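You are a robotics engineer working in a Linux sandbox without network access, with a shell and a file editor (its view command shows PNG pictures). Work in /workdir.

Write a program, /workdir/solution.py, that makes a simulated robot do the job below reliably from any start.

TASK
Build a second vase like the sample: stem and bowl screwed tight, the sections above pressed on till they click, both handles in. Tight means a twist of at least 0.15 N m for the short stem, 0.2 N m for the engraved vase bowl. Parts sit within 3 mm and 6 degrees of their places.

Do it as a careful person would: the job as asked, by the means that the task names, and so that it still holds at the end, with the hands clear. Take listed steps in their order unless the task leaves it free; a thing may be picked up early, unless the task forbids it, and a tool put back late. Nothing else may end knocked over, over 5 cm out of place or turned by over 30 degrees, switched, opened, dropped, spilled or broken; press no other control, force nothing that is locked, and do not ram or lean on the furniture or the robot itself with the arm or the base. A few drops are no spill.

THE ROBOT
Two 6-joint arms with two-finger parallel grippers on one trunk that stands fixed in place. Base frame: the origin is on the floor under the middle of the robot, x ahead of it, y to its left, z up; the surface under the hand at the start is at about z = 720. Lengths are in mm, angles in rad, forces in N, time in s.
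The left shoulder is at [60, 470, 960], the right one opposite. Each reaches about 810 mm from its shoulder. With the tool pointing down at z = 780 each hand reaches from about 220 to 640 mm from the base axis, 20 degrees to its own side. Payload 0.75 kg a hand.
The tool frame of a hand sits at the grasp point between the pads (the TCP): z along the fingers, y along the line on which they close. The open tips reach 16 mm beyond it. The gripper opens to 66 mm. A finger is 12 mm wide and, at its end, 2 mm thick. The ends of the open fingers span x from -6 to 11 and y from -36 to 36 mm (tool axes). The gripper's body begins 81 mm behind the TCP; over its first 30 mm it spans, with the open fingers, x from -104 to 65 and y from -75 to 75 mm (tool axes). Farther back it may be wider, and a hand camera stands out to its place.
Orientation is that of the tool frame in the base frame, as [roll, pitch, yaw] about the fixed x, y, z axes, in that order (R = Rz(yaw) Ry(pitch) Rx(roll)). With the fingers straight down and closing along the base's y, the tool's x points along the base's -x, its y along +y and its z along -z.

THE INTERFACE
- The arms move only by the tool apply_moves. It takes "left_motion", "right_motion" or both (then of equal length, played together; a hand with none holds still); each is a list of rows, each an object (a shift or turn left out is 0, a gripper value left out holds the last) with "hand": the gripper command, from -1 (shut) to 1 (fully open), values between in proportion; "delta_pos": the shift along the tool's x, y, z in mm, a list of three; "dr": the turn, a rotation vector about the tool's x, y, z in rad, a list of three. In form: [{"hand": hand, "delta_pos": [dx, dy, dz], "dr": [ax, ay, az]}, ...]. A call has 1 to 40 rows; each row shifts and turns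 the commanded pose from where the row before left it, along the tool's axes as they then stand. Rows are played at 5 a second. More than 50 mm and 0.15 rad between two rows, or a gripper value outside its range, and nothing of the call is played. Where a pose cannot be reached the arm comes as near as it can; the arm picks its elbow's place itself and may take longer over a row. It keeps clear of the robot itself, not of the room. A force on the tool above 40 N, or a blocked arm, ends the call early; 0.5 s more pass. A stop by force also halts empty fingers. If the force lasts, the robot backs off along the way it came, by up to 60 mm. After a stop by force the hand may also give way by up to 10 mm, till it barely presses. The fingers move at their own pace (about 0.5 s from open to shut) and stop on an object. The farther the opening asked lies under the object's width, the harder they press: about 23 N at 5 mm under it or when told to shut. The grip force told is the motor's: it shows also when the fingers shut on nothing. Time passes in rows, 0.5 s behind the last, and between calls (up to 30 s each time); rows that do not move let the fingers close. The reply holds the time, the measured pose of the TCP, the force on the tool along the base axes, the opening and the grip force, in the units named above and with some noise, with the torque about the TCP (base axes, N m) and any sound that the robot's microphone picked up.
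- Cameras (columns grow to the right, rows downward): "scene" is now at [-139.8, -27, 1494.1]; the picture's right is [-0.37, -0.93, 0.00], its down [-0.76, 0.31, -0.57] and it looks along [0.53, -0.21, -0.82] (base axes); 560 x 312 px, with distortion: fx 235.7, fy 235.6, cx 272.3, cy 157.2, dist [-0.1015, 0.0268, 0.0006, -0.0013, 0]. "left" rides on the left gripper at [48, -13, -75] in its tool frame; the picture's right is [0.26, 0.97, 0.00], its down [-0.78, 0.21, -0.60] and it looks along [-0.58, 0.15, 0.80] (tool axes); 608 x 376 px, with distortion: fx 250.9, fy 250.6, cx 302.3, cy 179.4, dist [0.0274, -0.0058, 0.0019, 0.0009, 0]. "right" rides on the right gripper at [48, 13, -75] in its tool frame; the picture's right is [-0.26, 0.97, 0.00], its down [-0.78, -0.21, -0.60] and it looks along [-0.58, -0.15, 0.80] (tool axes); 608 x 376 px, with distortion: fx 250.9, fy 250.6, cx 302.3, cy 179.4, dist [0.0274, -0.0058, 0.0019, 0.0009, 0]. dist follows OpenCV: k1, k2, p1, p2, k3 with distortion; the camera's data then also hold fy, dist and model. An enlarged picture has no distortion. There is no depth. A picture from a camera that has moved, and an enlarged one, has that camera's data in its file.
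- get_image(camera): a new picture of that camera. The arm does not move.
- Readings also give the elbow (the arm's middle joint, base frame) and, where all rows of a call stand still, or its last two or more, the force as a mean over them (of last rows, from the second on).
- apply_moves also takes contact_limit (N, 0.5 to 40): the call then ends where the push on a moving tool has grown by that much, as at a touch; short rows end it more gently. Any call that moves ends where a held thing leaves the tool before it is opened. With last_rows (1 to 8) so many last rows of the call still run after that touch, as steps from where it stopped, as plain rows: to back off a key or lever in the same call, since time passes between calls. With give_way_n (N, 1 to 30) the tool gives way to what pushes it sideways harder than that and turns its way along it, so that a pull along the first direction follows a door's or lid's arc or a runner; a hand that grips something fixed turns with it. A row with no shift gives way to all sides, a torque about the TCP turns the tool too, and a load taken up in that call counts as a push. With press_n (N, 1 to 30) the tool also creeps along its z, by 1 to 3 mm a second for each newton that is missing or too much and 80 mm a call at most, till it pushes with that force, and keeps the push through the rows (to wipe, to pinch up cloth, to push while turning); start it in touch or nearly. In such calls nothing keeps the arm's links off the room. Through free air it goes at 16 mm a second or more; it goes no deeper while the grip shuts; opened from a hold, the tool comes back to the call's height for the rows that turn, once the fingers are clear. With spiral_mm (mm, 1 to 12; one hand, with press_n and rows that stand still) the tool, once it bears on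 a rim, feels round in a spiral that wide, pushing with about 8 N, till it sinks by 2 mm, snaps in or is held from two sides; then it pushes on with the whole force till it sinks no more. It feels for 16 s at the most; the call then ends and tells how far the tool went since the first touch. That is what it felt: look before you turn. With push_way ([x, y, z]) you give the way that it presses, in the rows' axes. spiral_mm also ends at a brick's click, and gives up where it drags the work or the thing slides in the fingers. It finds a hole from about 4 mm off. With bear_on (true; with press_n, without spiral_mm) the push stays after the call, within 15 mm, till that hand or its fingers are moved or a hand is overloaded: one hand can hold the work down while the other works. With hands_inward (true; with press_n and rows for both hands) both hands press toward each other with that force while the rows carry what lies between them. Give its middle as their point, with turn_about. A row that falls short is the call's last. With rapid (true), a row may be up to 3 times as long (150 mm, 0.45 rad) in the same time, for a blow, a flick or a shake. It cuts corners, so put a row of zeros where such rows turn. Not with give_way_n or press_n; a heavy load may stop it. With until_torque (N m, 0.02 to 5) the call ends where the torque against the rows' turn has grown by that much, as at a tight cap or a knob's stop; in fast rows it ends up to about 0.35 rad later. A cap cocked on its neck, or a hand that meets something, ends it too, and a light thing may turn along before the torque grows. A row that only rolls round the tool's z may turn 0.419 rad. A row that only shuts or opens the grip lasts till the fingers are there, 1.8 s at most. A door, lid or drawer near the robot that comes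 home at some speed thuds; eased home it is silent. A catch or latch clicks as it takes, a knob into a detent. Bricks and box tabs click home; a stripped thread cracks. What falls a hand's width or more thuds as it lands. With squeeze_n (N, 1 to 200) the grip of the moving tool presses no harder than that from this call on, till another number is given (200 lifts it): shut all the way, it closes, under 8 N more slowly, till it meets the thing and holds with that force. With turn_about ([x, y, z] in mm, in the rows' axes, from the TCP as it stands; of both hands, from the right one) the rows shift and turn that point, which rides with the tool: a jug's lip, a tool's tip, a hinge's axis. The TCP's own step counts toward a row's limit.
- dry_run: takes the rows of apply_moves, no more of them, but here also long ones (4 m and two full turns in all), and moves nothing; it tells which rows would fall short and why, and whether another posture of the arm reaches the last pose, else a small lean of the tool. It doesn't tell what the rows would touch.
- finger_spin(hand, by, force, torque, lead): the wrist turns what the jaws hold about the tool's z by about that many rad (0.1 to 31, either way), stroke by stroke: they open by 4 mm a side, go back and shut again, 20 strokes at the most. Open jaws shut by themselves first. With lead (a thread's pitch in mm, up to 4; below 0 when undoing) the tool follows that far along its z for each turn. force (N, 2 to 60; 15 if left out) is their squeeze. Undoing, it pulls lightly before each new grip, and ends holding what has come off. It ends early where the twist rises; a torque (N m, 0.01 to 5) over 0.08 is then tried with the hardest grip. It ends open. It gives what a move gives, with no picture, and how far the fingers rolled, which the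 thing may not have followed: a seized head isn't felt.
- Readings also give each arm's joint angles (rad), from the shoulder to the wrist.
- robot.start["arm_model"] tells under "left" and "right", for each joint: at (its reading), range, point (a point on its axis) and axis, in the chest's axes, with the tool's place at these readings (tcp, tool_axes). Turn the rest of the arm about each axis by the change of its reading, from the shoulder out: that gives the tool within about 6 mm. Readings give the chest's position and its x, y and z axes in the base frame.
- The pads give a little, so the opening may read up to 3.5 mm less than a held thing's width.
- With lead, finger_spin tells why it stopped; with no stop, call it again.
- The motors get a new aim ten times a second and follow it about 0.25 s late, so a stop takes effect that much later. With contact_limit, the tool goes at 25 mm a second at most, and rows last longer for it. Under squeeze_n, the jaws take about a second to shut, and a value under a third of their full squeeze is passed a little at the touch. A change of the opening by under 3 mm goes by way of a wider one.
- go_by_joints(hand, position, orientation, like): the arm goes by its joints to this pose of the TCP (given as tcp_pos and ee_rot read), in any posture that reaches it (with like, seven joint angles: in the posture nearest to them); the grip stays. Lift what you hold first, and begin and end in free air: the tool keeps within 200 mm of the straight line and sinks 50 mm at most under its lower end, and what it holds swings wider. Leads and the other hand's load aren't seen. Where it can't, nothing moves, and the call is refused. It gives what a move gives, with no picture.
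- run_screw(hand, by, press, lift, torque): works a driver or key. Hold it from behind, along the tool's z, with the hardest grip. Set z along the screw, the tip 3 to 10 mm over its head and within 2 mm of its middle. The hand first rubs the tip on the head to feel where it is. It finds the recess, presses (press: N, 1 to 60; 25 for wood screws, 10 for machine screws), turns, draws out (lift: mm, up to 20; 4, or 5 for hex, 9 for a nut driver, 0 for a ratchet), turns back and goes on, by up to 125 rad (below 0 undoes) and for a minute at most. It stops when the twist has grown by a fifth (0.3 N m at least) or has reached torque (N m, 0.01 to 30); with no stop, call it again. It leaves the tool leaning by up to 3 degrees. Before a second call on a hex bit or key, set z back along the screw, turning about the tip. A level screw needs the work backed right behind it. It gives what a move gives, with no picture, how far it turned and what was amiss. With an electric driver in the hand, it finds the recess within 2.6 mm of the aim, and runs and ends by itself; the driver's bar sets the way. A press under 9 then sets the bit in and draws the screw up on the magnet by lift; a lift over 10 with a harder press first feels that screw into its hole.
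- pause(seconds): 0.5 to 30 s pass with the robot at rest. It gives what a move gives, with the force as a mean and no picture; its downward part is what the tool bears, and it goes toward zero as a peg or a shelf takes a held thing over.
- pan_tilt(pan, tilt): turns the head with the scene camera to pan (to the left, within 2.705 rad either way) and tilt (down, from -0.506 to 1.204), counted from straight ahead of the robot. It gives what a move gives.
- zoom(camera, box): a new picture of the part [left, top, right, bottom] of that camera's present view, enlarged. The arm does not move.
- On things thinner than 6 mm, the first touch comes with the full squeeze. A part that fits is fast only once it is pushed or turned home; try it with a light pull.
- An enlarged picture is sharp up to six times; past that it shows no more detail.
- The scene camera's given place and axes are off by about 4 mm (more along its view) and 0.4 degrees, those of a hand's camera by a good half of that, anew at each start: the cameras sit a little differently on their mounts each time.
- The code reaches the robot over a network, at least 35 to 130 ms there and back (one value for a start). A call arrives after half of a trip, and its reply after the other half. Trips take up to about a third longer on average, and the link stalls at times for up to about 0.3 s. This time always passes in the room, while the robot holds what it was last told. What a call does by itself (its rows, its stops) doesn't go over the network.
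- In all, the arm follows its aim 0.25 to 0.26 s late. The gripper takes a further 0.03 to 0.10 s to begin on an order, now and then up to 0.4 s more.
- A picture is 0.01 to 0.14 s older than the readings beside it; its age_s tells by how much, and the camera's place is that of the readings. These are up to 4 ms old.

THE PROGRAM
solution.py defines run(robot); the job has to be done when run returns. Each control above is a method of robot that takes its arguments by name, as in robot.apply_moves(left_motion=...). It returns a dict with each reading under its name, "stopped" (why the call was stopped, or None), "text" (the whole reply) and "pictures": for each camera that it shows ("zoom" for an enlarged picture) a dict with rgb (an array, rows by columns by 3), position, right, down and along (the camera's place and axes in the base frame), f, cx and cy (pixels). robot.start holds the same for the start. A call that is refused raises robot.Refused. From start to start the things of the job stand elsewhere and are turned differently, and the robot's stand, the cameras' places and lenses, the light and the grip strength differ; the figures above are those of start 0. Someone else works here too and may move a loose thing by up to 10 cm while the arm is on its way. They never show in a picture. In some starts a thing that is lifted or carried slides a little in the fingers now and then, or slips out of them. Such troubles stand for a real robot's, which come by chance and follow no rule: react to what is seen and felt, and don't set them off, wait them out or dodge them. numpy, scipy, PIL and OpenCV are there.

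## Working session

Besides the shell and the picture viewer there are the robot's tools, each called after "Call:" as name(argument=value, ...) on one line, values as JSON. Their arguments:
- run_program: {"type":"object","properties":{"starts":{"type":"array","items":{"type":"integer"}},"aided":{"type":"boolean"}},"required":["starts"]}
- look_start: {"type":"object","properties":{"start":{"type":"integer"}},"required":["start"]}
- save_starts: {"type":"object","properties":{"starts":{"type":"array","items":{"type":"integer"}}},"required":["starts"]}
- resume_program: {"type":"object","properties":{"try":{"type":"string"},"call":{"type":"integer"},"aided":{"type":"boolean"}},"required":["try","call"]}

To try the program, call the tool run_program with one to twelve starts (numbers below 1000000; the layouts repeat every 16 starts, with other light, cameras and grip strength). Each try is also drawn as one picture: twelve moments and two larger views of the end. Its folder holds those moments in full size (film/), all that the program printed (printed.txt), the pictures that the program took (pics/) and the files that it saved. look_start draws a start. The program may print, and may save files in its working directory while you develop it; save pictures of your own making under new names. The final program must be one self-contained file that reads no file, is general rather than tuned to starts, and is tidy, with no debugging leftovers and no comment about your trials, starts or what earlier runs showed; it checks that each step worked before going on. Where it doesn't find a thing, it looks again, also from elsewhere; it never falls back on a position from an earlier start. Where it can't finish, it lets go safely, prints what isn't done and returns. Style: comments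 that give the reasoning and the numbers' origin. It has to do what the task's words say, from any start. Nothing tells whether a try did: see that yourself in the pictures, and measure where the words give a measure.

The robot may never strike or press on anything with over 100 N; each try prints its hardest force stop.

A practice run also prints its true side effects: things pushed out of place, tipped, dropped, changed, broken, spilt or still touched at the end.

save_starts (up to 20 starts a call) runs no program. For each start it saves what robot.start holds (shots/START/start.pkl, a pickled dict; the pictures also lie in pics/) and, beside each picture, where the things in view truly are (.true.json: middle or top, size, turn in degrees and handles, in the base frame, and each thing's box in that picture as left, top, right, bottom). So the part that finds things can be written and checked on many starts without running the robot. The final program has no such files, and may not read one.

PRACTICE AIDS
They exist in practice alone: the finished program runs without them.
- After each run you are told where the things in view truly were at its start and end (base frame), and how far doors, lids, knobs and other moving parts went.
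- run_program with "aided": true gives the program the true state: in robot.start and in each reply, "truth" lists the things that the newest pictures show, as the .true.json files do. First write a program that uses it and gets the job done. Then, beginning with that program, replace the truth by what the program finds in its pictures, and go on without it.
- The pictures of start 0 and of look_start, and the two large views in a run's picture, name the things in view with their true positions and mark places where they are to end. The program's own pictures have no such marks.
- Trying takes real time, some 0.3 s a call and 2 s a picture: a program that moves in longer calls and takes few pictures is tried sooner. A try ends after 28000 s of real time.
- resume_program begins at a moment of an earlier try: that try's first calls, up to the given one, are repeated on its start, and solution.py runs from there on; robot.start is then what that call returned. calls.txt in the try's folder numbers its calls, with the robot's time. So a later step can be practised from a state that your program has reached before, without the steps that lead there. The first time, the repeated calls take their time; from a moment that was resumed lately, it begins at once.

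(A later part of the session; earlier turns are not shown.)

```bash
cd /workdir; cat src/e_arm.py
```

```text
# ---------------------------------------------------------------- arms

JOINTS = [0, 1, 3, 4, 5, 6]     # the third of the seven readings is no joint
OPEN = 66.0
FULL = 200      # the squeeze that stands for no limit
# A joint comes to rest at its command + SAG - PLAY after rising and at + SAG + PLAY after
# falling (rad; friction and gravity, measured with steps in free air). Every move refines both.
SAG = 0.001 * vec(0, 18, 9, -0.5, 0.5, 0)
PLAY = 0.001 * vec(5.5, 12.5, 7.5, 2.5, 2.5, 5.5)
SCATTER = 0.001 * vec(1.3, 1.5, 2.2, 2.5, 3.5, 3.0)     # of that rest, from move to move
STIFFNESS = 1000 * vec(43, 265, 227, 10, 37, 10.4)     # N mm per rad that a joint is held off its command
# Balls (centre in the tool frame, radius) that cover the hand: rail, housing, camera, wrist.
HAND_BALLS = np.array([(0, y, -106, 33) for y in (-52, -18, 18, 52)] + [
    (-78, 0, -108, 35), (-42, 0, -122, 25), (51, 0, -79, 25), (0, 0, -152, 35), (0, 0, -200, 42)], float)
# The same for one finger, with y counted outward from its pad.
FINGER_BALLS = np.array([(3.5, 1, 11, 7), (2, 4, -1, 10), (-6, 9, -14, 10), (8, 9, -14, 10), (-9, 13, -30, 13), (9, 13, -30, 13),
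                         (-9, 17, -54, 18), (17, 17, -52, 18)], float)
PAD, TIP = 3.5, 16.0            # the middle of the pads (tool x) and their tips (tool z)
SWEEP = vec(550, 550, 450, 200, 200, 110)       # how far each joint moves the hand, in mm per rad


class Trouble(Exception):
    """A step that went wrong."""


class Chain:
    """The kinematics of one arm, from the robot's own model."""

    def __init__(self, start, hand):
        model = start['arm_model'][hand]
        chest = frame(start['chest position'], Rotation.from_matrix(np.transpose(start['chest axes'])).as_matrix())
        self.at, self.range = np.array(model['at'])[JOINTS], np.array(model['range'])[JOINTS]
        self.points = apply(chest, np.array(model['point'])[JOINTS])
        self.axes = unit(np.array(model['axis'])[JOINTS] @ chest[:3, :3].T)
        self.tool = chest @ frame(model['tcp'], Rotation.from_matrix(np.transpose(model['tool_axes'])).as_matrix())
        self.shoulder = self.points[1]
        self.upper, self.fore = norm(self.points[2] - self.points[1]), norm(self.points[4] - self.points[2])
        self.wrist = norm(self.tool[:3, 3] - self.points[4])

    def links(self, q):
        """The tool's pose and each joint's point and axis, for one posture or a stack of them."""
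        q = np.asarray(q)
        turns = Rotation.from_rotvec(((q - self.at)[..., None] * self.axes).reshape(-1, 3)).as_matrix().reshape(*q.shape, 3, 3)
        R, t = np.broadcast_to(np.eye(3), q.shape[:-1] + (3, 3)), np.zeros(q.shape[:-1] + (3,))
        points, axes = np.empty(q.shape + (3,)), np.empty(q.shape + (3,))
        for i in range(6):
            points[..., i, :], axes[..., i, :] = R @ self.points[i] + t, R @ self.axes[i]
            R = R @ turns[..., i, :, :]
            t = points[..., i, :] - R @ self.points[i]
        T = np.zeros(q.shape[:-1] + (4, 4))
        T[..., :3, :3], T[..., :3, 3], T[..., 3, 3] = R, t, 1
        return T @ self.tool, points, axes

    def pose(self, q):
        return self.links(q)[0]

    def jacobian(self, q, point=None):
        T, points, axes = self.links(q)
        arms = (T[..., None, :3, 3] if point is None else point) - points
        return T, np.swapaxes(np.concatenate([np.cross(axes, arms), axes], -1), -1, -2)

    def solve(self, poses, guesses):
        """The postures for a stack of poses, by Newton's method; NaN where it fails."""
        q, scale = np.array(guesses, float), vec(1, 1, 1, 200, 200, 200)
        busy = np.flatnonzero(np.isfinite(q).all(1))
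        for _ in range(16):
            if len(busy) == 0:
                break
            now, J = self.jacobian(q[busy])
            error, J = difference(poses[busy], now) * scale, J * scale[:, None]
            step = np.linalg.solve(J.swapaxes(1, 2) @ J + 1e-3 * np.eye(6), J.swapaxes(1, 2) @ error[..., None])[..., 0]
            q[busy] += step * 0.5 / np.maximum(np.abs(step).max(1, keepdims=True), 0.5)
            busy = busy[np.abs(error).max(1) > 0.1]
        q[busy] = np.nan
        return q

    def guess(self, poses):
        """Elbow-up postures near a stack of poses; NaN beyond the arm's length."""
        wrist = poses[:, :3, 3] - self.wrist * poses[:, :3, 2] - self.shoulder
        stretch = np.linalg.norm(wrist, axis=1) / (self.upper + self.fore)
        half = np.arccos(np.minimum(stretch, 1))
        slope = np.arctan2(np.hypot(wrist[:, 0], wrist[:, 1]), wrist[:, 2])
        crank = 0.197       # the elbow sits 60 mm ahead of the 300 mm upper arm
        q = np.c_[heading(wrist), slope - half - crank, 2 * half + crank, np.zeros((len(poses), 3))]
        hand = self.axes[0][2] * vec(1, 0, 0, 1, 0, 1) + vec(0, 1, 1, 0, 1, 0)      # the left arm is the right one's mirror image
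        q[:, 3:] = Rotation.from_matrix(self.pose(q * hand)[:, :3, :3].swapaxes(1, 2) @ poses[:, :3, :3]).as_euler('ZYZ')
        return np.where(stretch[:, None] < 0.997, q * hand, np.nan)


def distance(balls, posts):
    """From each ball (centre, radius) to the nearest of the posts (x, y, radius, top); below 0 inside."""
    posts = np.reshape(posts, (-1, 4))
    side = np.hypot(balls[..., 0:1] - posts[:, 0], balls[..., 1:2] - posts[:, 1]) - posts[:, 2]
    above = balls[..., 2:3] - posts[:, 3]
    return np.where((side > 0) & (above > 0), np.hypot(side, above), np.maximum(side, above)).min(-1) - balls[..., 3]


def between_balls(first, second):
    """The least distance between two sets of balls, or between two stacks of sets."""
    first, second = first[..., :, None, :], second[..., None, :, :]
    return (np.linalg.norm(first[..., :3] - second[..., :3], axis=-1) - first[..., 3] - second[..., 3]).min((-1, -2))


def hand_balls(gap):
    return np.vstack([(FINGER_BALLS + [0, gap / 2, 0, 0]) * [1, side, 1, 1] for side in (1, -1)] + [HAND_BALLS])


def paced(path, step):
    """Postures along a path (its start left out) that are about `step` mm apart, and closer at both ends."""
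    run = np.r_[0, np.cumsum(np.abs(np.diff(path, axis=0)) @ SWEEP)]
    part = np.linspace(0, 1, int(0.7 * run[-1] / step) + 4)[1:]
    eased = run[-1] * (0.5 * part + 0.5 * np.sin(part * math.pi / 2) ** 2)
    return np.transpose([np.interp(eased, run, joint) for joint in np.transpose(path)])


class Arm:
    """One arm: its calibration, and moves that allow for its soft, sticky joints."""

    def __init__(self, cell, hand):
        self.cell, self.hand = cell, hand
        start = cell.robot.start
        self.chain = Chain(start, hand)
        self.offsets, self.base = np.zeros(6), np.zeros(3)      # true = read + offsets, then shifted by base
        self.sightings = []
        self.friction = np.c_[SAG, PLAY]
        self.doubt = np.array([np.diag([sag, 0.2 * play]) ** 2 for sag, play in zip(0.001 + 0.25 * np.abs(SAG), PLAY)])
        self.held, self.hold, self.width = None, None, 0.0      # the Thing in the fingers, its pose in the tool frame, the gap
        self.way = None                                         # in which the big joints last went while settling
        self.take(start)
        self.aim, self.command = self.q.copy(), self.chain.pose(self.q)
        self.mount = self.first_mount = inverse(self.command) @ View(start['pictures'][hand]).pose

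    def take(self, reply):
        def value(name):
            return reply[f'{self.hand}_{name}']
        read = frame(value('tcp_pos'), Rotation.from_euler('xyz', value('ee_rot')).as_matrix())
        # Joints are read in steps of 0.1 degree, the TCP to 0.1 mm: together they tell more than either.
        q = np.array(value('joint angles'))[JOINTS]
        T, J = self.chain.jacobian(q)
        weight = vec(0.15, 0.15, 0.15, 0.002, 0.002, 0.002) ** -2.0
        self.q = q + np.linalg.solve(J.T @ (J * weight[:, None]) + np.eye(6) / 0.0006 ** 2, J.T @ (weight * difference(read, T)))
        self.gap, self.shut, self.torque = value('finger_gap'), value('grasp_force') > 3, np.array(value('ft_torque'))
        if self.held is not None:
            self.held.pose = self.tool @ self.hold

    # -- where the tool truly is

    def tool_at(self, q):
        return frame(self.base) @ self.chain.pose(np.asarray(q) + self.offsets)

    @property
    def tool(self):
        return self.tool_at(self.q)

    def postures(self, poses, near=None, loosely=False):
        """The joint readings that put the tool truly at the poses; NaN if out of reach or near a singular posture.

        Plans keep a reserve, which the corrections on the spot (loosely) may use up.
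        """
        stack = frame(-self.base) @ np.reshape(poses, (-1, 4, 4))
        q = self.chain.solve(stack, self.chain.guess(stack) if near is None else [near + self.offsets] * len(stack)) - self.offsets
        reserve, sideways = (0.04, 3.1) if loosely else (0.14, 1.6)
        low = np.maximum(self.chain.range[:, 0], [-3.1, -3.1, 0.22 + reserve, -sideways, 0.16, -3.1]) + reserve
        high = np.minimum(self.chain.range[:, 1], [3.1, 3.1, 2.7, sideways, 3.1, 3.1]) - reserve
        return np.where(((q > low) & (q < high)).all(1, keepdims=True), q, np.nan).reshape(*np.shape(poses)[:-2], 6)

    def reach(self, poses, near=None):
        """The postures for poses that the arm is about to take."""
        q = self.postures(poses, near, loosely=True)
        if np.isnan(q).any():
            raise Trouble(f'the {self.hand} arm cannot reach its place')
        return q

    def learn(self):
        """Fits joint offsets, base and mount to the sightings: (posture, the hand camera's true pose, its covariance)."""
        prior = np.diag(vec(0.02, 0.02, 0.03, 0.06, 0.06, 0.08, 6, 6, 4, 0.5, 0.5, 0.4, 0.003, 0.003, 0.003) ** -2.0)
        x = np.r_[self.offsets, self.base, difference(self.mount, self.first_mount)]
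        for _ in range(4):
            normal, right = prior.copy(), -prior @ x
            for q, seen, cov in self.sightings:
                tool = self.chain.pose(q + x[:6])
                expected = tool @ twist(x[9:], self.first_mount[:3, 3]) @ self.first_mount
                J = np.c_[self.chain.jacobian(q + x[:6], expected[:3, 3])[1], np.eye(6)[:, :3], np.kron(np.eye(2), tool[:3, :3])]
                error = difference(seen, shifted(expected, x[6:9]))
                weight = np.linalg.inv(2 * cov + spread(0.7, 0.002))
                weight /= max(1.0, error @ weight @ error / 20) if len(self.sightings) > 2 else 1.0
                normal += J.T @ weight @ J
                right += J.T @ weight @ error
            x = x + np.linalg.solve(normal, right)
        self.offsets, self.base = x[:6], x[6:9]
        self.mount = twist(x[9:], self.first_mount[:3, 3]) @ self.first_mount

    # -- keeping clear

    def cover(self, gap=None):
        """Balls in the tool frame that cover the fingers, the hand and what it holds."""
        load = [] if self.held is None else [placed(shape.balls, self.hold @ place) for shape, place in self.held.pieces]
        return np.vstack([hand_balls(self.gap if gap is None else gap), *load])

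    def balls(self, q, gap=None):
        """The same in the base frame (..., n, centre and radius), with those of the forearm."""
        T, points, _ = self.chain.links(np.asarray(q) + self.offsets)
        part = vec(0.2, 0.36, 0.55, 0.78, 1.0)[:, None]
        centres = points[..., 4:5, :] * (1 - part) + points[..., 2:3, :] * part
        forearm = np.concatenate([centres, np.broadcast_to(vec(52, 50, 35, 35, 50)[:, None], centres.shape[:-1] + (1,))], -1)
        return np.concatenate([placed(self.cover(gap), T), forearm], -2) + [*self.base, 0]

    def room(self, q, posts, gap=None, low=False):
        """The least distance to the posts and to the cell's floor; if `low`, only the hand's body keeps off the table."""
        balls = self.balls(q, gap)
        bottoms, first = balls[..., 2] - balls[..., 3], 2 * len(FINGER_BALLS)
        height = bottoms[..., first:first + len(HAND_BALLS)] - TABLE - 6 if low else bottoms - self.cell.floor
        return np.minimum(distance(balls, posts).min(-1), height.min(-1))

    def apart(self, q, others):
        """The least distance to the other arm in its postures, less 15 mm for the doubt in both."""
        return between_balls(self.balls(q), self.other.balls(others, OPEN).reshape(-1, 4)) - 15

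    def clearance(self, q, posts):
        return np.minimum(self.room(q, posts), self.apart(q, self.other.q))

    @property
    def other(self):
        return self.cell.arms['left' if self.hand == 'right' else 'right']

    def between(self, a, b, step=12.0):
        """Postures from a (left out) to b, straight in the joints and about `step` mm apart."""
        sweep = np.abs(b - a) @ SWEEP
        count = int(0.7 * sweep / step) + 1
        return a + (b - a) * (np.arange(1, count + 1) / count)[:, None]

    def route(self, goal, posts):
        """Postures that lead to the goal, well clear of everything; None if there is no way."""
        ends = self.clearance(np.array([self.q, goal]), posts)

        def free(a, b, margin):
            path = self.between(a, b, 20.0)
            # Near its two ends a route may be as close to things as those ends are.
            away = [np.abs(path - end) @ SWEEP for end in (self.q, goal)]
            need = np.minimum(margin, np.minimum(ends[0] - 2 + 0.12 * away[0], ends[1] - 2 + 0.12 * away[1]))
            return (self.clearance(path, posts) > need).all()

        random = np.random.default_rng(0)
        for margin in (35.0, 22.0):
            if free(self.q, goal, margin):
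                return [goal]
            vias = []
            for _ in range(260):
                # Vias lie round the direct way, mostly raised or drawn in toward the shoulder.
                via = self.q + (goal - self.q) * np.clip(random.uniform(-0.3, 1.3) + random.normal(0, 0.3, 6), 0, 1)
                via += random.uniform(0, 1) * (vec(0, -0.5, 0.3, 0, 0.1, 0) + random.normal(0, 1, 6) * vec(0.2, 0.3, 0.4, 0, 0.3, 0.3))
                if (via > self.chain.range[:, 0] + 0.1).all() and (via < self.chain.range[:, 1] - 0.1).all() \
                        and via[4] > 0.3 and 0.4 < via[2] < 2.6 and self.tool_at(via)[2, 2] < -0.6:
                    vias.append(via)
            vias.sort(key=lambda v: norm(v - self.q) + norm(v - goal))
            first, last = [], []
            for via in vias:
                if self.clearance(via, posts) < margin:
                    continue
                leaves, arrives = free(self.q, via, margin), free(via, goal, margin)
                if leaves and arrives:
                    return [via, goal]
                if leaves or arrives:
                    (first if leaves else last).append(via)
            for a, b in sorted(((a, b) for a in first[:14] for b in last[:14]), key=lambda pair: norm(pair[0] - pair[1])):
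                if free(a, b, margin):
                    return [a, b, goal]
        return None

    def skim(self, goal, posts):
        """Postures that carry the load to the goal low over the table, as one carries what may slip; None if there are none."""
        poses = self.tool_at(np.vstack([self.q, self.between(self.q, goal, 8.0)]))      # they give the hand's turn
        (start, end), posts = poses[[0, -1], :3, 3], np.array(posts)
        part, ends = np.linspace(0, 1, len(poses))[:, None], distance(self.balls([self.q, goal]), posts).min(-1)
        choices = []
        for bulge in (0, 40, -40, 80, -80):
            line = start + (end - start) * part + bulge * unit(np.cross(UP, end - start)) * np.sin(math.pi * part)
            if bulge and not self.cell.among_kit(line[len(line) // 2]):
                continue
            poses[:, :3, 3] = line
            balls, run = placed(self.cover(), poses), np.r_[0, np.cumsum(np.linalg.norm(np.diff(line[:, :2], axis=0), axis=1))]
            margin = np.clip(np.minimum(ends[0] + 0.3 * run, ends[1] + 0.3 * (run[-1] - run)) - 1, 2, 16)
            # Each ball passes over the posts that it comes near, and keeps off the table as it does at the ends.
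            side = np.maximum(np.hypot(balls[..., 0:1] - posts[:, 0], balls[..., 1:2] - posts[:, 1]) - posts[:, 2], 0)
            over = (balls[..., 3:] + margin[:, None, None]) ** 2 - side ** 2
            needed = np.where(over > 0, posts[:, 3] + np.sqrt(np.abs(over)), 0).max(-1)
            needed = np.maximum(needed, np.minimum(balls[[0, -1], :, 2].min(0), TABLE + 40 + balls[0, :, 3]))
            heights = line[:, 2] + (needed - balls[..., 2]).max(1)
            heights[[0, -1]] = np.maximum(heights[[0, -1]], line[[0, -1], 2])
            poses[:, 2, 3] = (heights - 1.5 * np.abs(run[:, None] - run)).max(1)        # no steeper than 3 in 2
            path = np.vstack([self.q, self.postures(poses, loosely=True), goal])
            steps = np.abs(np.diff(path, axis=0))
            if (steps[:, 3:] < 0.5).all() and (distance(self.balls(path[1:-1]), posts).min(-1) > margin - 2).all() \
                    and self.apart(path, self.other.q).min() > min(self.apart([self.q, goal], self.other.q).min() - 5, 15):
                choices.append((steps @ SWEEP @ (self.tool_at(path[1:])[:, 2, 3] - TABLE), path))
        return min(choices, key=lambda choice: choice[0])[1] if choices else None

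    # -- moving

    def play(self, poses, opening=None, **options):
        """Plays commanded poses as rows. The robot rounds rows to 0.1 mm and 0.01 degree, so they are rounded here."""
        rows = []
        for k, T in enumerate(poses):
            D = inverse(self.command) @ T
            shift, turn = D[:3, 3].round(1), np.radians(np.degrees(rotvec(D[:3, :3])).round(2))
            self.command = self.command @ frame(shift, rot(turn))
            rows.append({'delta_pos': shift.tolist(), 'dr': turn.tolist()})
            if (len(poses) - 1 - k) % 4 == 0:
                aim = self.chain.solve(self.command[None], [self.aim])[0]
                self.aim = np.where(np.isnan(aim), self.aim, aim)
        if opening is not None:
            rows[0]['hand'] = float(np.clip(2 * opening / OPEN - 1, -1, 1))
        for i in range(0, len(rows), 40):
            reply = self.cell.call('apply_moves', **{self.hand + '_motion': rows[i:i + 40]}, **options)
            lost = self.held is not None and (self.gap < 0.6 * self.width or 'left the tool' in reply['text'])
            if lost:
                self.cell.miss(self.held)
                self.held = None
            if reply['stopped'] or 'short by' in reply['text']:
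                self.resync()
                raise Trouble(f"the {self.hand} arm stopped: {reply['stopped'] or 'out of reach'}")
            if lost:
                raise Trouble(f'the {self.hand} hand lost its load')

    def shift(self, by, step=2.0):
        """Shifts the tool without turning the command: such rows scatter by 0.3 mm, rows that turn by 1 mm."""
        joints = np.linalg.solve(self.chain.jacobian(self.q + self.offsets)[1], np.r_[by, 0, 0, 0])
        by, count = self.chain.jacobian(self.q)[1][:3] @ joints, int(norm(by) / step) + 1
        self.play([shifted(self.command, by * k / count) for k in range(1, count + 1)])

    def send(self, aims, **options):
        """Plays commanded postures, split where a row would be too long."""
        poses, self.way = [self.command], None
        for before, aim in zip([self.aim] + list(aims), aims):
            D = inverse(poses[-1]) @ self.chain.pose(aim)
            count = int(max(norm(D[:3, 3]) / 42, norm(rotvec(D[:3, :3])) / 0.135)) + 1
            poses += list(self.chain.pose(before + (aim - before) * (np.arange(1, count + 1) / count)[:, None]))
        self.play(poses[1:], **options)

    def follow(self, path, **options):
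        """Takes the joints along a path of readings; each command leads its joint by the friction."""
        path = np.vstack([self.q, path])
        sag, play = self.friction.T
        slack, aims, run = np.clip(self.q - self.aim, sag - play, sag + play), [], np.zeros(6)
        for before, q in zip(path, path[1:]):
            way = np.sign(q - before) * (np.abs(q - before) > 1e-4)
            run = np.where(way * run < 0, 0, run) + way * np.abs(q - before)
            wanted = np.where(way != 0, sag - way * play, slack)
            if np.abs(wanted - slack).max() > 0.008:    # take up the play first, so that all joints start together
                aims.append(before - wanted)
            slack = wanted
            aims.append(q - slack)
        self.send(aims + aims[-1:], **options)
        self.note_friction(run, norm((path[-1] - path[0])[1:3]))

    def note_friction(self, run, distance):
        """A Kalman step for sag and play of each joint that has just run one way."""
        self.doubt[:, 0, 0] += (0.6 * SAG * distance) ** 2 + 0.0004 ** 2
        for joint in np.flatnonzero(np.abs(run) > 0.005):
            row, doubt = vec(1, -np.sign(run[joint])), self.doubt[joint]
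            gain = doubt @ row / (row @ doubt @ row + SCATTER[joint] ** 2)
            surprise = self.q[joint] - self.aim[joint] - row @ self.friction[joint]
            self.friction[joint] += gain * np.clip(surprise, -0.012, 0.012)
            self.doubt[joint] -= np.outer(gain, row @ doubt)

    def resync(self):
        """Sets the command anew where the arm stands: no reading tells it after a call that ended early."""
        T = self.chain.pose(self.q - self.friction[:, 0])
        position, angles = T[:3, 3].round(1), Rotation.from_matrix(T[:3, :3]).as_euler('xyz').round(3)
        self.command = frame(position, Rotation.from_euler('xyz', angles).as_matrix())
        self.aim, self.way = self.q - self.friction[:, 0], None
        with contextlib.suppress(self.cell.robot.Refused):
            self.cell.call('go_by_joints', hand=self.hand, position=position.tolist(), orientation=angles.tolist(),
                           like=np.insert(self.q, 2, 0).tolist())

    def travel(self, goal, posts, **options):
        """Goes round the posts to a posture. False if there is no way."""
        loaded = self.held is not None
        path = self.skim(goal, posts) if loaded and not self.cell.missing else None
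        if path is not None:
            self.follow(paced(path, 18), **options)
            return True
        if loaded and self.room(self.q, posts) < 0:
            self.rise(30)
        route = self.route(goal, posts)
        if route is not None:
            self.follow(np.vstack([paced(leg, 22 if loaded else 34) for leg in zip([self.q] + route, route)]), **options)
        return route is not None

    def glide(self, T, step=8.0, **options):
        """Goes straight to the pose T, by about `step` mm a row."""
        start = self.tool
        way = difference(T, start)
        count = int(max(norm(way[:3]), 150 * norm(way[3:])) / step) + 1
        self.follow(self.reach([twist(way * k / count, start[:3, 3]) @ start for k in range(1, count + 1)], self.q), **options)

    def rise(self, by, step=8.0):
        self.glide(shifted(self.tool, UP * by), step)

    def back_off(self, by=55):
        self.glide(self.tool @ frame([0, 0, -by]))

    def settle(self, T, point=(0, 0, 0), within=0.6):
        """Brings a point of the tool (tool frame) over its place at the pose T, ready to go on straight down.

        The joints come in slowly from the side on which they will go on, so that no play is left to take up.
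        Returns how far beside its place the point is.
        """
        q, goal = self.reach(T, self.q), apply(T, point)
        J = self.chain.jacobian(q + self.offsets)[1]
        joints = np.linalg.inv(J)[:3, :3]       # of the three big joints, per mm of shift
        way = np.sign(joints @ -UP) * [0, 1, 1] + [1, 0, 0]
        for size in (1.0, 1.5, 2.1, 2.1, None):     # a longer run-up leaves more room to steer
            if self.way is not None and self.creep(goal, point, within, joints) or size is None:
                return norm((goal - apply(self.tool, point))[:2])
            lead = way * vec(0.005, 0.007 * size, 0.014 * size)
            lead -= joints @ UP * max(5 * size + np.linalg.solve(joints, lead)[2], 0)       # it ends 5 mm high at least
            lead = np.r_[lead, np.linalg.solve(J[3:, 3:], -J[3:, :3] @ lead)]
            self.follow([q - (1 + k / 5 / size) * lead for k in range(5, -1, -1)])
            self.way = way.copy()

    def creep(self, goal, point, within, joints):
        """Takes the point to the goal in small steps, give or take 2 mm of height. False if the arm has to back up.

        Each step slips by about 0.5 mm more or less than told. Shoulder and elbow only go on the way they came,
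        which costs height; the first joint may turn back through its play.
        """
        for _ in range(10):
            error = goal - apply(self.tool, point)
            if error[2] > 1.2:
                return False
            if norm(error[:2]) < within and error[2] > -2.5:
                return True
            part = 0.8 if norm(error) < 4 else 0.55
            aside = part * error * [1, 1, 0]
            sink = max(*(-(joints @ aside) / (joints @ -UP))[1:], -part * error[2] - 1.2 * (part == 0.8))
            if sink + error[2] > 1.2 or norm(aside) > 6:
                return False
            turn = (joints @ aside)[0]
            if turn * self.way[0] < -0.0005:
                self.way[0] *= -1
                aside += np.linalg.solve(joints, vec(self.way[0] * 1.7 * self.friction[0, 1], 0, 0))
            self.shift(aside - UP * sink, 1.0)
        return False

    def lower(self, by, stride, steer=0.0):
        """Shifts straight down from a settled pose, `stride` mm to a call, and checks that nothing is in the way.

        steer: the slope with which it may make up for a sideways drift.
        """
        start, told = self.tool[:3, 3], 0.0
        rest = self.chain.jacobian(self.q)[1][:3, 0] * (self.q - self.aim)[0]      # unstrained, the first joint won't slip on
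        for _ in range(int(by / stride) + 4):
            gone = start - self.tool[:3, 3]
            step, aside = min(stride, 0.9 * (by - gone[2])), 0.8 * gone * [1, 1, 0]
            if step < 0.55:
                return
            self.shift(unit(aside) * min(norm(aside), steer * step) - UP * step + rest * (told == 0), max(stride / 4, 1.0))
            told += step
            sunk = start[2] - self.tool[2, 3]       # it lags by up to 3 mm in free air; each mm more takes about 2 N
            if told - sunk > 3.5 + 0.08 * told:
                if by - sunk > 2:
                    raise Trouble(f'something is in the way of the {self.hand} hand')
                return

    def touch_down(self):
        """Shifts down till the hand lags 3 mm behind, which takes about 6 N: its load stands."""
        start = self.tool[2, 3]
        for k in range(1, 8):
            self.shift(-UP * 2.5)
            if 2.5 * k - (start - self.tool[2, 3]) > 3:
                return
        raise Trouble(f'the {self.hand} hand does not meet the table')

    def close_on(self, thing, width, squeeze=FULL):
        """Shuts the fingers on a thing and checks that they stopped at its width."""
        self.play([self.command] * (4 if squeeze == FULL else 9), 0, squeeze_n=squeeze)
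        if not 0.6 * width < self.gap < width + 4.5:
            raise Trouble(f'the fingers stopped at {self.gap:.0f} mm instead of {width:.0f}')
        self.held, self.width = thing, self.gap
        self.carry(thing.pose)

    def carry(self, pose):
        """Notes the pose at which the load is now."""
        self.held.pose, self.hold = pose, inverse(self.tool) @ pose

    @property
    def askew(self):
        """Whether the load is held so far from its top that it cannot be stood on the table."""
        return self.hold[2, 2] > -0.45

    def let_go(self, opening):
        self.held = None
        self.play([self.command] * 4, min(opening, OPEN))

    def press(self, force, rows=2):
        """Presses down with what the hand holds, by commanding the soft joints beyond where they stand.

        Friction swallows about 5 N of the force.
        """
        J = self.chain.jacobian(self.q + self.offsets, self.held.place - self.base)[1]
        aim = self.q - self.friction[:, 0] - J[2] * force / STIFFNESS
        self.send([self.aim + (aim - self.aim) * min(k / rows, 1) for k in range(1, rows + 2)])

    def roll(self, angle):
        count = int(abs(angle) / 0.4) + 1
        self.play([self.command @ frame(R=rot([0, 0, angle * k / count])) for k in range(1, count + 1)])

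    def orbit(self, angle, sink=0.0):
        """Turns the hand about the line between the middles of its pads, while it sinks by so many mm."""
        count = int(abs(angle) / 0.14) + 1
        self.play([shifted(self.command @ twist(vec(0, 0, 0, 0, 0, angle * k / count), vec(PAD, 0, 0)), -UP * sink * k / count)
                   for k in range(1, count + 1)])
```

```bash
cd /workdir; cat src/f_cell.py src/c_parts.py
```

```text
# ---------------------------------------------------------------- the cell

WALL = 1e5      # a post this wide is a straight wall


class Cell:
    """The robot with its cameras, and what is known of the things on the table."""

    def __init__(self, robot):
        self.robot, self.arms, self.heard = robot, {}, ''
        self.lenses = {name: View(picture) for name, picture in robot.start['pictures'].items()}
        self.greys = {}                 # the table's colour in each camera
        self.head_error = np.eye(4)     # takes the head camera's told pose to its true one
        self.things = {}                # name: Thing. The new vase is the foot with more and more pieces.
        self.missing = dict(KIT)        # name: pieces, of what has yet to be found
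        self.outline = None             # the convex hull of the kit, once it has been surveyed
        self.vacated = []               # posts of parts that have been taken away: there is table
        self.random = np.random.default_rng(0)
        self.whim = 0.0                 # chance added to costs after a failure, so that another way is tried
        for hand in ('left', 'right'):
            self.arms[hand] = Arm(self, hand)
        self.left, self.right = self.arms.values()

    def call(self, name, **options):
        reply = getattr(self.robot, name)(**options)
        if 'left_tcp_pos' in reply:
            for arm in self.arms.values():
                arm.take(reply)
        self.heard += ''.join(line for line in reply['text'].splitlines() if 'heard' in line)
        return reply

    def look(self, camera, at=None, span=30.0):
        """A picture; with `at`, enlarged so that it reaches about `span` mm above and below that point."""
        lens, arm = self.lenses[camera], self.arms.get(camera)
        if arm is not None:
            lens.pose = arm.tool @ arm.mount
        if at is None:
            picture = self.call('get_image', camera=camera)['pictures'][camera]
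        else:
            half = np.clip(span * lens.scale(at) / lens.size[1], 1 / 12, 1 / 2) * lens.size
            middle = np.clip(lens.project(at), half, lens.size - half)
            corners = [int(round(v)) for v in (*(middle - half), *(middle + half))]
            picture = self.call('zoom', camera=camera, box=corners)['pictures']['zoom']
        if camera not in self.greys:    # each camera's first picture shows mostly table at its top
            self.greys[camera] = np.median(np.float32(picture['rgb'])[:120].reshape(-1, 3), axis=0)
        view = View(picture, None, self.greys[camera])
        view.pose = lens.pose = self.head_error @ view.pose if arm is None else lens.pose
        if arm is not None:
            view.fingers = [Body(fingers(arm.gap), inverse(arm.mount))]
        return view

    # -- what stands where

    def standing(self, *but):
        return [thing for name, thing in self.things.items()
                if name not in but and all(thing is not arm.held for arm in self.arms.values())]

    def scenery(self, *but):
        return [body for thing in self.standing(*but) for body in thing.bodies(drawn=False)]

    def posts(self, *but):
        """What the arms keep clear of: the things, the robot's plate, and the unknown tools behind the kit."""
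        back = max((thing.place[0] for thing in self.things.values()), default=WALL) + 170
        return [(PLATE_EDGE - WALL, 0, WALL, PLATE_TOP), (back + WALL, 0, WALL, TABLE + 150)] + [
            post for thing in self.standing(*but) for post in thing.posts()]

    @property
    def floor(self):
        """Hands stay above low clutter, and above anything that has not been found."""
        return TABLE + max([30] + [place[2, 3] + shape.height for pieces in self.missing.values() for shape, place in pieces])

    @property
    def complete(self):
        return set(self.missing) <= {'sign'}

    def among_kit(self, P):
        return (self.outline.equations @ [*P[:2], 1] < 0).all()

    def searched(self, P):
        """Whether a place is in reach, and not farther behind the kit than a thing is moved or rolls."""
        back = WALL if self.outline is None else self.outline.max_bound[0] + 110
        return PLATE_EDGE < P[0] < back and min(norm((P - arm.chain.shoulder)[:2]) for arm in self.arms.values()) < 780

    def miss(self, thing):
        """Notes that a thing has to be found again."""
        for name in [name for name, other in self.things.items() if other is thing]:
            self.missing[name] = self.things.pop(name).pieces

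    # -- going places

    def nearer(self, P):
        return min(self.arms.values(), key=lambda arm: norm(P - arm.chain.shoulder))

    def park(self, arm):
        """Takes the arm up and to its own side, out of the head's view of the table."""
        side = np.sign(arm.chain.shoulder[1])
        q = arm.reach(facing([280, 500 * side, 1080], 0.13 * side, 0.1))
        return np.abs(q - arm.q).max() < 0.05 or arm.travel(q, self.posts())

    def go(self, arm, T, then=(), **options):
        """Takes the tool to the pose T. The other arm gives way if it stands there or at the poses that follow."""
        postures = arm.reach([T, *then])
        busy = postures if arm.held is None else np.vstack([postures, arm.between(arm.q, postures[0])])     # loads make no detours
        if arm.apart(busy, arm.other.q).min() < 10 or not arm.travel(postures[0], self.posts(), **options):
            if not (self.park(arm.other) and arm.travel(postures[0], self.posts(), **options)):
                raise Trouble(f'the {arm.hand} arm finds no way')

    def visit(self, arm, targets, turn=None, lean=None):
        """Takes the hand to where its camera sees the most of some points on the table. False if there is no such place."""
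        choices, posts, plate = [], self.posts(), [Body(PLATE, np.eye(4))]
        for _ in range(90):
            P = self.random.choice(targets) + self.random.normal(0, 90, 3)
            P[2] = self.floor + self.random.uniform(100, 190)
            T = facing(P, heading(P - arm.chain.shoulder), self.random.uniform(-0.2, 0.7) if lean is None else lean,
                       self.random.uniform(-2.5, 2.5) if turn is None else turn)
            q = arm.postures(T)
            if q[2] < 2.4 and arm.clearance(q, posts) > 45:
                eye = apply(T, arm.mount[:3, 3])
                seen = (unit(targets - eye) @ T[:3, :3] @ unit(vec(-0.4, 0, 0.9)) > 0.92) & ~hidden(targets, eye, plate)
                choices.append((np.sum(seen / np.linalg.norm(targets - eye, axis=1)), q))
        choices.sort(key=lambda choice: -choice[0])
        return any(worth > 0 and arm.travel(q, posts, opening=OPEN) for worth, q in choices[:3])

    def watch(self, arm, P, busy):
        """Puts the arm's camera where it sees P from the side, clear of the other arm's postures `busy`."""
        posts, scenery = self.posts(), self.scenery('foot') + [Body(PLATE, np.eye(4))]
        ray = unit(vec(-0.42, 0.1 * np.sign(arm.chain.shoulder[1]), 0.9))     # passes between the open fingers
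        points = P + np.array([(x, y, z) for x, y in ((15, 0), (-15, 0), (0, 15), (0, -15)) for z in (-15, 0, 15)])

        def cost(q):
            if np.isnan(q[0]) or arm.room(q, posts, OPEN) < 15 or arm.apart(q, busy) < 25:
                return math.inf
            T = arm.tool_at(q)
            eye = apply(T, arm.mount[:3, 3])
            askew = norm(swing(P - eye, T[:3, :3] @ ray))
            return norm(P - eye) / 100 + 2 * abs(unit(eye - P)[2] - 0.15) + 4 * hidden(points, eye, scenery).mean() + 15 * askew ** 2

        choices = []
        for aside, slope, far in itertools.product((0, -0.2, 0.2, -0.4, 0.4), (0.15, 0.3, 0.45, 0.6), (240, 270, 300, 340, 390)):
            T = facing([0, 0, 0], heading(P - arm.chain.shoulder) + aside, math.pi / 2 - slope - 0.44)
            q = arm.postures(shifted(T, P - apply(T, arm.mount[:3, 3] + far * ray)))
            choices.append((cost(q) + 0.5 * abs(aside), q))
        choices.sort(key=lambda choice: choice[0])
        if choices[0][0] < math.inf and cost(arm.q) < choices[0][0] + 0.5:
            return True
        return any(price < math.inf and arm.apart(q, arm.other.q) > 10 and arm.travel(q, posts, opening=OPEN)
                   for price, q in choices[:6])

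    # -- finding things

    def overview(self):
        """Enlarged pictures from the head, of all the table that the arms can reach."""
        for arm in self.arms.values():
            self.park(arm)
        return [self.look('scene', vec(x, y, TABLE + 20), 150) for y in (380, 60, -260) for x in (330, 560)]

    def seek(self, views):
        """Looks for the missing things in some views."""
        for name, thing in search(views, self.missing, self.standing(), self.searched, self.outline is not None).items():
            self.things[name] = thing
            del self.missing[name]

    def confirm(self, name, views):
        """Fits a thing anew in the view that shows it best. If it is not there, it is missing from now on."""
        thing, others = self.things[name], self.scenery(name)
        if not thing.fallen:
            thing.stand(TABLE)
        view = best_view(views, thing, others)
        slide_onto(view, thing, others, 9)
        if pin_down(view, thing, others) < 0.5 * enough(thing):
            self.miss(thing)
        return name in self.things

    def tour(self, views):
        """Looks for what is missing with the hands' cameras, first where the given views could not see."""
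        points = np.array([(x, y, TABLE + 10) for x in range(200, 760, 40) for y in range(-480, 680, 40)], float)
        points = points[[self.searched(P) for P in points]]
        seen = np.any([view.shows(points) & ~hidden(points, view.eye, self.scenery() + view.screens) for view in views], axis=0)
        middle = np.mean([thing.place for thing in self.things.values()] or points, axis=0)
        points = points[np.argsort(np.linalg.norm(points - middle, axis=1) - 400 * ~seen)]
        for _ in range(16):
            arm = self.nearer(points[0])
            near = np.linalg.norm(points - points[0], axis=1) < 70
            self.park(arm.other)
            if self.visit(arm, points[near]):
                view = self.look(arm.hand)
                self.seek([view])
                if self.complete:
                    return
                near = view.shows(points, 40) & (view.depth(points) < 330) & ~hidden(points, view.eye, self.scenery() + view.screens)
            points = points[1:][~near[1:]]
            if len(points) == 0:
                break
        raise Trouble('cannot find: ' + ', '.join(self.missing))

    def examine(self, name):
        """Finds a part anew from close by, where it shows whether it stands or how it lies."""
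        thing = self.things[name]
        arm = self.nearer(thing.middle)
        self.park(arm.other)
        if self.visit(arm, thing.middle[None]):
            self.miss(thing)
            self.seek([self.look(arm.hand, thing.middle, 75)])

    def review(self):
        """Checks from the head that everything stands where it is thought to, and finds what doesn't."""
        views = self.overview()
        for name, thing in list(self.things.items()):
            others = self.scenery(name)
            if thing.fallen:
                self.miss(thing)
            elif exposure(best_view(views, thing, others), thing, others)[1] > 0.8:
                self.confirm(name, views)
        for find in (self.seek, self.tour):
            lost = [name for name in self.missing if PARTS.get(name) in RESTS]
            find(views)
            for name in lost:
                if name in self.things:
                    self.examine(name)
            if self.complete:
                return
        raise Trouble('cannot find: ' + ', '.join(self.missing))

    def survey(self):
        """Finds everything, and where the hands and their cameras truly are."""
        for arm in self.arms.values():
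            arm.resync()
        self.call('pan_tilt', pan=0.05, tilt=0.9)
        self.lenses['scene'] = View(self.call('get_image', camera='scene')['pictures']['scene'])
        views = self.overview()
        self.seek(views)
        if len(self.things) < 4:
            raise Trouble('the head does not see the kit')
        views += self.calibrate(views)
        self.seek(views)
        if not self.complete:
            self.tour(views)
        self.outline = ConvexHull([thing.place[:2] for thing in self.things.values()])

    # -- calibration

    def find_mount(self, arm, view):
        """The camera's place on the hand, from where it sees the open fingers."""
        view.pose, view.fingers = arm.first_mount, []
        # Here the world is the tool frame; the plate of the base frame lies far outside the picture.
        fit([(view, Mover(view.eye, 2.5, 0.003))], [Body(fingers(arm.gap), np.eye(4))], (5, 4, 3, 2, 1.5, 1, 0.7))
        arm.mount = arm.first_mount = view.pose
        view.pose, view.fingers = arm.tool @ arm.mount, [Body(fingers(arm.gap), inverse(arm.mount))]

    def resect(self, view, reaches):
        """Fits a camera's pose to the things. Returns its covariance, or None if too few edges agree."""
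        camera = Mover(view.eye, 10, 0.05)
        counts = fit([(view, camera)], [body for thing in self.standing() for body in thing.bodies()], reaches)
        return camera.cov if share(counts) > 0.4 and counts[:, 1].sum() > 80 else None

    def sight(self, arm, view):
        """Finds the hand camera's true pose in a view; the readings may be off by several degrees."""
        bodies, expected, best = [body for thing in self.standing() for body in thing.bodies()], view.pose, (-1, None)
        for roll in np.radians(np.arange(-8, 9, 2) if not arm.sightings else (-2, 0, 2)):
            view.pose = expected @ frame(R=rot([0, 0, roll]))
            shift, score = best_shift(view, bodies, bodies, 39 if len(arm.sightings) < 3 else 19)
            if score > best[0]:
                best = score, view.pose @ frame(R=rot([shift[1] / 280, -shift[0] / 280, 0]))
        view.pose = best[1]
        return self.resect(view, (10, 7, 5, 3, 2, 1.5))

    def calibrate(self, overview):
        """Sights the things from postures that differ in every joint, then fits things and cameras together."""
        places, shots = np.array([thing.place + 10 * UP for thing in self.standing('sign')]), []
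        for arm in self.arms.values():
            for k, (turn, lean) in enumerate(((0, 0.1), (1.2, 0.0), (-1.2, 0.3), (0, 0.5), (0.6, -0.1), (-0.6, 0.1)) * 2):
                if len(arm.sightings) < 6 and self.visit(arm, places, turn, lean):
                    view = self.look(arm.hand)
                    if not arm.sightings:
                        self.find_mount(arm, view)
                    cov = self.sight(arm, view)
                    if cov is not None:
                        shots.append((arm, arm.q, view))
                        arm.sightings.append((arm.q, view.pose, cov))
                        arm.learn()
            if len(arm.sightings) < 3:
                raise Trouble(f'the {arm.hand} camera does not recognise the kit')
            self.park(arm)
        head = Mover(overview[0].eye, 6, 0.01)
        movers = {thing: Mover(thing.middle, (8, 8, 0.01), (0, 0, 0.1)) for thing in self.standing()}
        fit([(view, head) for view in overview] + [(view, Mover(view.eye, 10, 0.05)) for _, _, view in shots],
            [body for thing, mover in movers.items() for body in thing.bodies(mover)], (3, 2, 1.2))
        # So far the head alone has told where the robot stands among the things; the arms' readings are as good.
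        back = frame(-0.6 * (self.left.base + self.right.base) / 2 * [1, 1, 0])
        self.head_error = back @ head.motion
        for thing, mover in movers.items():
            thing.pose = back @ mover.motion @ thing.pose
        for view in overview + [view for _, _, view in shots]:
            view.pose = back @ view.pose
        for arm in self.arms.values():
            refitted = [(q, view, self.resect(view, (1.2,))) for whose, q, view in shots if whose is arm]
            arm.sightings = [(q, view.pose, cov) for q, view, cov in refitted if cov is not None]
            arm.learn()
        return [view for _, _, view in shots]


# ---------------------------------------------------------------- the kit
# Profiles (radius, height in mm) were fitted to enlarged pictures of each part, to about 0.15 mm.
# The seat heights add up to the sample's 288 mm.

def turned(colour, seat, *profile, more=(), pillars=(), fold=0, faint=None):
    profile = np.reshape(profile, (-1, 2))
    return Shape(colour, [Lathe(profile, faint), *more], [(0, 0, *profile.max(0)), *pillars], seat, fold)


def fluted_rim():
    angle = np.linspace(0, 2 * math.pi, 240, endpoint=False)
    radius = 26.6 + 2.2 * np.cos(8 * angle)
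    points = np.c_[radius * np.cos(angle), radius * np.sin(angle), np.full(240, 44.4)]
    return Wire(points, np.roll(points, -1, axis=0) - np.roll(points, 1, axis=0), True)


LUG = vec(31, 0, 28)        # the mouth of a handle's socket on the shoulder
LUGS = [solid for x in (LUG[0], -LUG[0]) for solid in (box((x - 7, x + 7), (-6.6, 6.6), (12, 28)), square(x, 3.45, 28))]

SHAPES = {
    'foot': turned('brass', 22.0, 0, 0, 32.9, 0, 33.1, 4, 26.7, 8.4, 20.3, 13, 16.6, 16.2, 14.3, 18.6, 13, 22.05,
                   3.67, 22.05, 3.67, 42.3, 3.1, 43.1, 0, 43.1),
    'bead': turned('black', 10.0, 4.44, 0, 15.3, 0, 17.7, 1.55, 18.5, 5, 17.7, 8.45, 15.3, 10, 4.44, 10),
    'stem': turned('brass', 30.0, 4.9, 0, 11.9, 0, 11.9, 3, 9.4, 6, 10.15, 7.35, 13.55, 11.15, 14.3, 14.9, 13.5, 18.9,
                   10.15, 22.6, 9.4, 24, 11.9, 26.9, 11.9, 29.95, 4.74, 29.95, 4.74, 38.6, 3.9, 39.9, 0, 39.9, 0, 12, 4, 12),
    'bowl': turned('brass', 50.0, 5.3, 0, 12.95, 0, 12.85, 6.1, 14.1, 9.85, 17.3, 15.4, 21.4, 21.3, 25.1, 28.7, 27.85, 37.1,
                   28.9, 42.3, 28.9, 50.1, 26.45, 50.1, 26.45, 55, 25.3, 56.1, 24.6, 56.1, 24.45, 50.7, 25, 45, 22.5, 29,
                   14.3, 20, 13, 14, 0, 14, 0, 10, 5, 10),
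    'band': turned('copper', 16.0, 27.25, 0, 29.25, 0, 29.95, 1.6, 29.8, 3.8, 29.8, 12.3, 29.95, 14.2, 29.3, 16.05,
                   25.55, 16.05, 25.55, 21, 24.35, 22.05, 23.7, 22.05, 23.7, 15.1, 27.25, 12),
    'shoulder': turned('brass', 43.0, 26.5, 0, 29.15, 0, 29.15, 9, 28.6, 13.35, 25.45, 22.1, 20.7, 30.2, 15.75, 37.4, 14.05, 41.6,
                       13.6, 43.2, 10.55, 43.2, 10.55, 49, 9.6, 50.2, 8.75, 50.2, 8.7, 42.4, 12.8, 35.8, 23, 22, 26.5, 8,
                       more=LUGS, pillars=[(x, 0, 9.6, 28) for x in (LUG[0], -LUG[0])], fold=2),
    'collar': turned('copper', 14.0, 11.3, 0, 13.9, 0, 15.6, 2.1, 15.95, 3.5, 16, 10.3, 15.35, 11.7, 13.05, 14.05,
                     9.5, 14.05, 9.5, 20, 8.55, 21.05, 7.7, 21.05, 7.7, 13.2, 11.3, 11.9),
    'neck': turned('black', 36.0, 10.3, 0, 12.9, 0, 12.35, 11.7, 11.45, 18, 10.9, 25.9, 10.9, 35.9, 8.2, 35.9, 8.2, 41.5,
                   7.1, 42.85, 6.35, 42.85, 6.35, 34.8, 7.7, 31.6, 10.3, 7),
    'knop': turned('brass', 22.0, 8.95, 0, 11.35, 0, 13.95, 3.35, 15.6, 8.9, 15.75, 12.2, 14.95, 16.1, 13.45, 19.5, 10.55, 22,
                   7.1, 22, 7.1, 27.6, 6.15, 28.9, 5.3, 28.9, 5.3, 21, 11, 16, 8.95, 7),
    'mouth': turned('brass', 45.0, 7.4, 0, 10.25, 0, 10.25, 11.1, 11.35, 19.1, 13.3, 26.9, 15.7, 32.55, 19.5, 38.5, 23, 44,
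                    22, 44, 14.5, 33, 8.5, 18.2, 7.3, 7.1, more=[fluted_rim()], pillars=[(0, 0, 28.8, 45)], fold=8, faint=34),
}
ORDER = list(SHAPES)
SEATS = dict(zip(ORDER, np.cumsum([0] + [shape.seat for shape in SHAPES.values()])))    # each section's bottom on the vase

# A handle's frame is at the bottom of its square peg, with x toward its bow.
PEG = 12.0
HANDLE = Shape('brass', [Tube([0, 18.8, 2, 26, 9.1, 33.5, 16.5, 41.3, 18.4, 50.9, 18.8, 63.1, 12.5, 72.9, 5.2, 77.8, -3.4, 75.9,
                               -6.1, 69.2, -3.7, 63.9, 1.4, 62.1], 3.95),
                         box((-5.05, 5.05), (-5.05, 5.05), (PEG, 18.7)), box((-3, 3), (-3, 3), (0, PEG))],
               [(-2, 0, 9, 82), (7, 0, 9, 82), (15, 0, 9, 78)])
SOCKETS = [frame(R=rot(UP * turn)) @ frame(LUG - UP * PEG) for turn in (0, math.pi)]     # in the shoulder's frame
BLOCK = Shape('wood', [box((-50, 50), (-25, 25), (0, 24))], [(x, y, 18, 24) for x in (-37, -12, 12, 37) for y in (-12, 12)],
              fold=2)
# Of the sample's sign only the sloping label is modelled.
SIGN = Shape('white', [Hull([(x, y, z + dz) for x, z in ((-15, 4), (12, 24)) for y in (-35, 35) for dz in (0, 0.3)])],
             [(0, y, 23, 27) for y in (-24, 0, 24)])
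# The robot's own base plate, as far as it hides and overhangs the table (from dry runs and pictures).
PLATE_EDGE, PLATE_TOP = 186.0, 835.0
PLATE = Shape('grey', [box((-200, PLATE_EDGE), (-600, 600), (600, PLATE_TOP), drawn=False)])

# What is to be found on the table, as lists of pieces.
KIT = {'sample': [(SHAPES[name], frame(UP * SEATS[name])) for name in ORDER]
       + [(HANDLE, frame(UP * SEATS['shoulder']) @ socket) for socket in SOCKETS],
       'block': [(BLOCK, np.eye(4))] + [(HANDLE, frame([x, 0, 24 - PEG], rot(-UP * math.pi / 2))) for x in (-28, 28)],
       'sign': [(SIGN, np.eye(4))],
       **{name: [(shape, np.eye(4))] for name, shape in SHAPES.items()}}
PARTS = {**SHAPES, 'handle': HANDLE, 'block': BLOCK}


def resting(shape, tilt, roll):
    """The pose of a shape that is rolled about its axis, tilted (degrees) and laid on the origin."""
    R = rot([math.radians(tilt), 0, 0]) @ rot(UP * math.radians(roll))
    bottom = min((solid.corners @ R[2]).min() for solid in shape.solids)
    return frame([*(-R[:2, 2] * shape.height / 2), -bottom], R)


# How a part can come to lie after a fall: the tilts that put its centre of mass over a broad face of its hull.
RESTS = {PARTS[name]: [resting(PARTS[name], tilt, roll) for tilt in tilts for roll in (rolls if tilt % 180 else [0])]
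         for name, tilts, rolls in (('stem', (0, 81, 99), [0]), ('bowl', (0, 67, 136, 180), [0]), ('band', (0, 90, 180), [0]),
                                    ('shoulder', (0, 119), [0, -25, 25]), ('collar', (0, 90, 125, 180), [0]),
                                    ('neck', (0, 93), [0]), ('knop', (0, 75, 100, 128), [0]),
                                    ('mouth', (0, 68, 180), [0, 22.5]), ('handle', (90,), [0, 180]))}


def fingers(gap):
    """Both fingers in the tool frame, as fitted to pictures: a wedge at the tip, and a rough bound behind it."""
    tip = [(x, y, 16) for x in (-1.2, 8.7) for y in (-0.1, 1.5)]
    middle = [(x, y, -30) for x in (-18.2, 17.7) for y in (4.65, 22.2)]
    root = [(x, y, z) for x, z in ((-22, -62), (30, -55), (28, -40)) for y in (6, 28)]
    solids = []
    for side in (1, -1):
        place = lambda corners: (np.array(corners) + [0, gap / 2, 0]) * [1, side, 1]
        solids += [Hull(place(tip + middle), above=-22), Hull(place(middle + root), drawn=False)]
    return Shape('black', solids)
```

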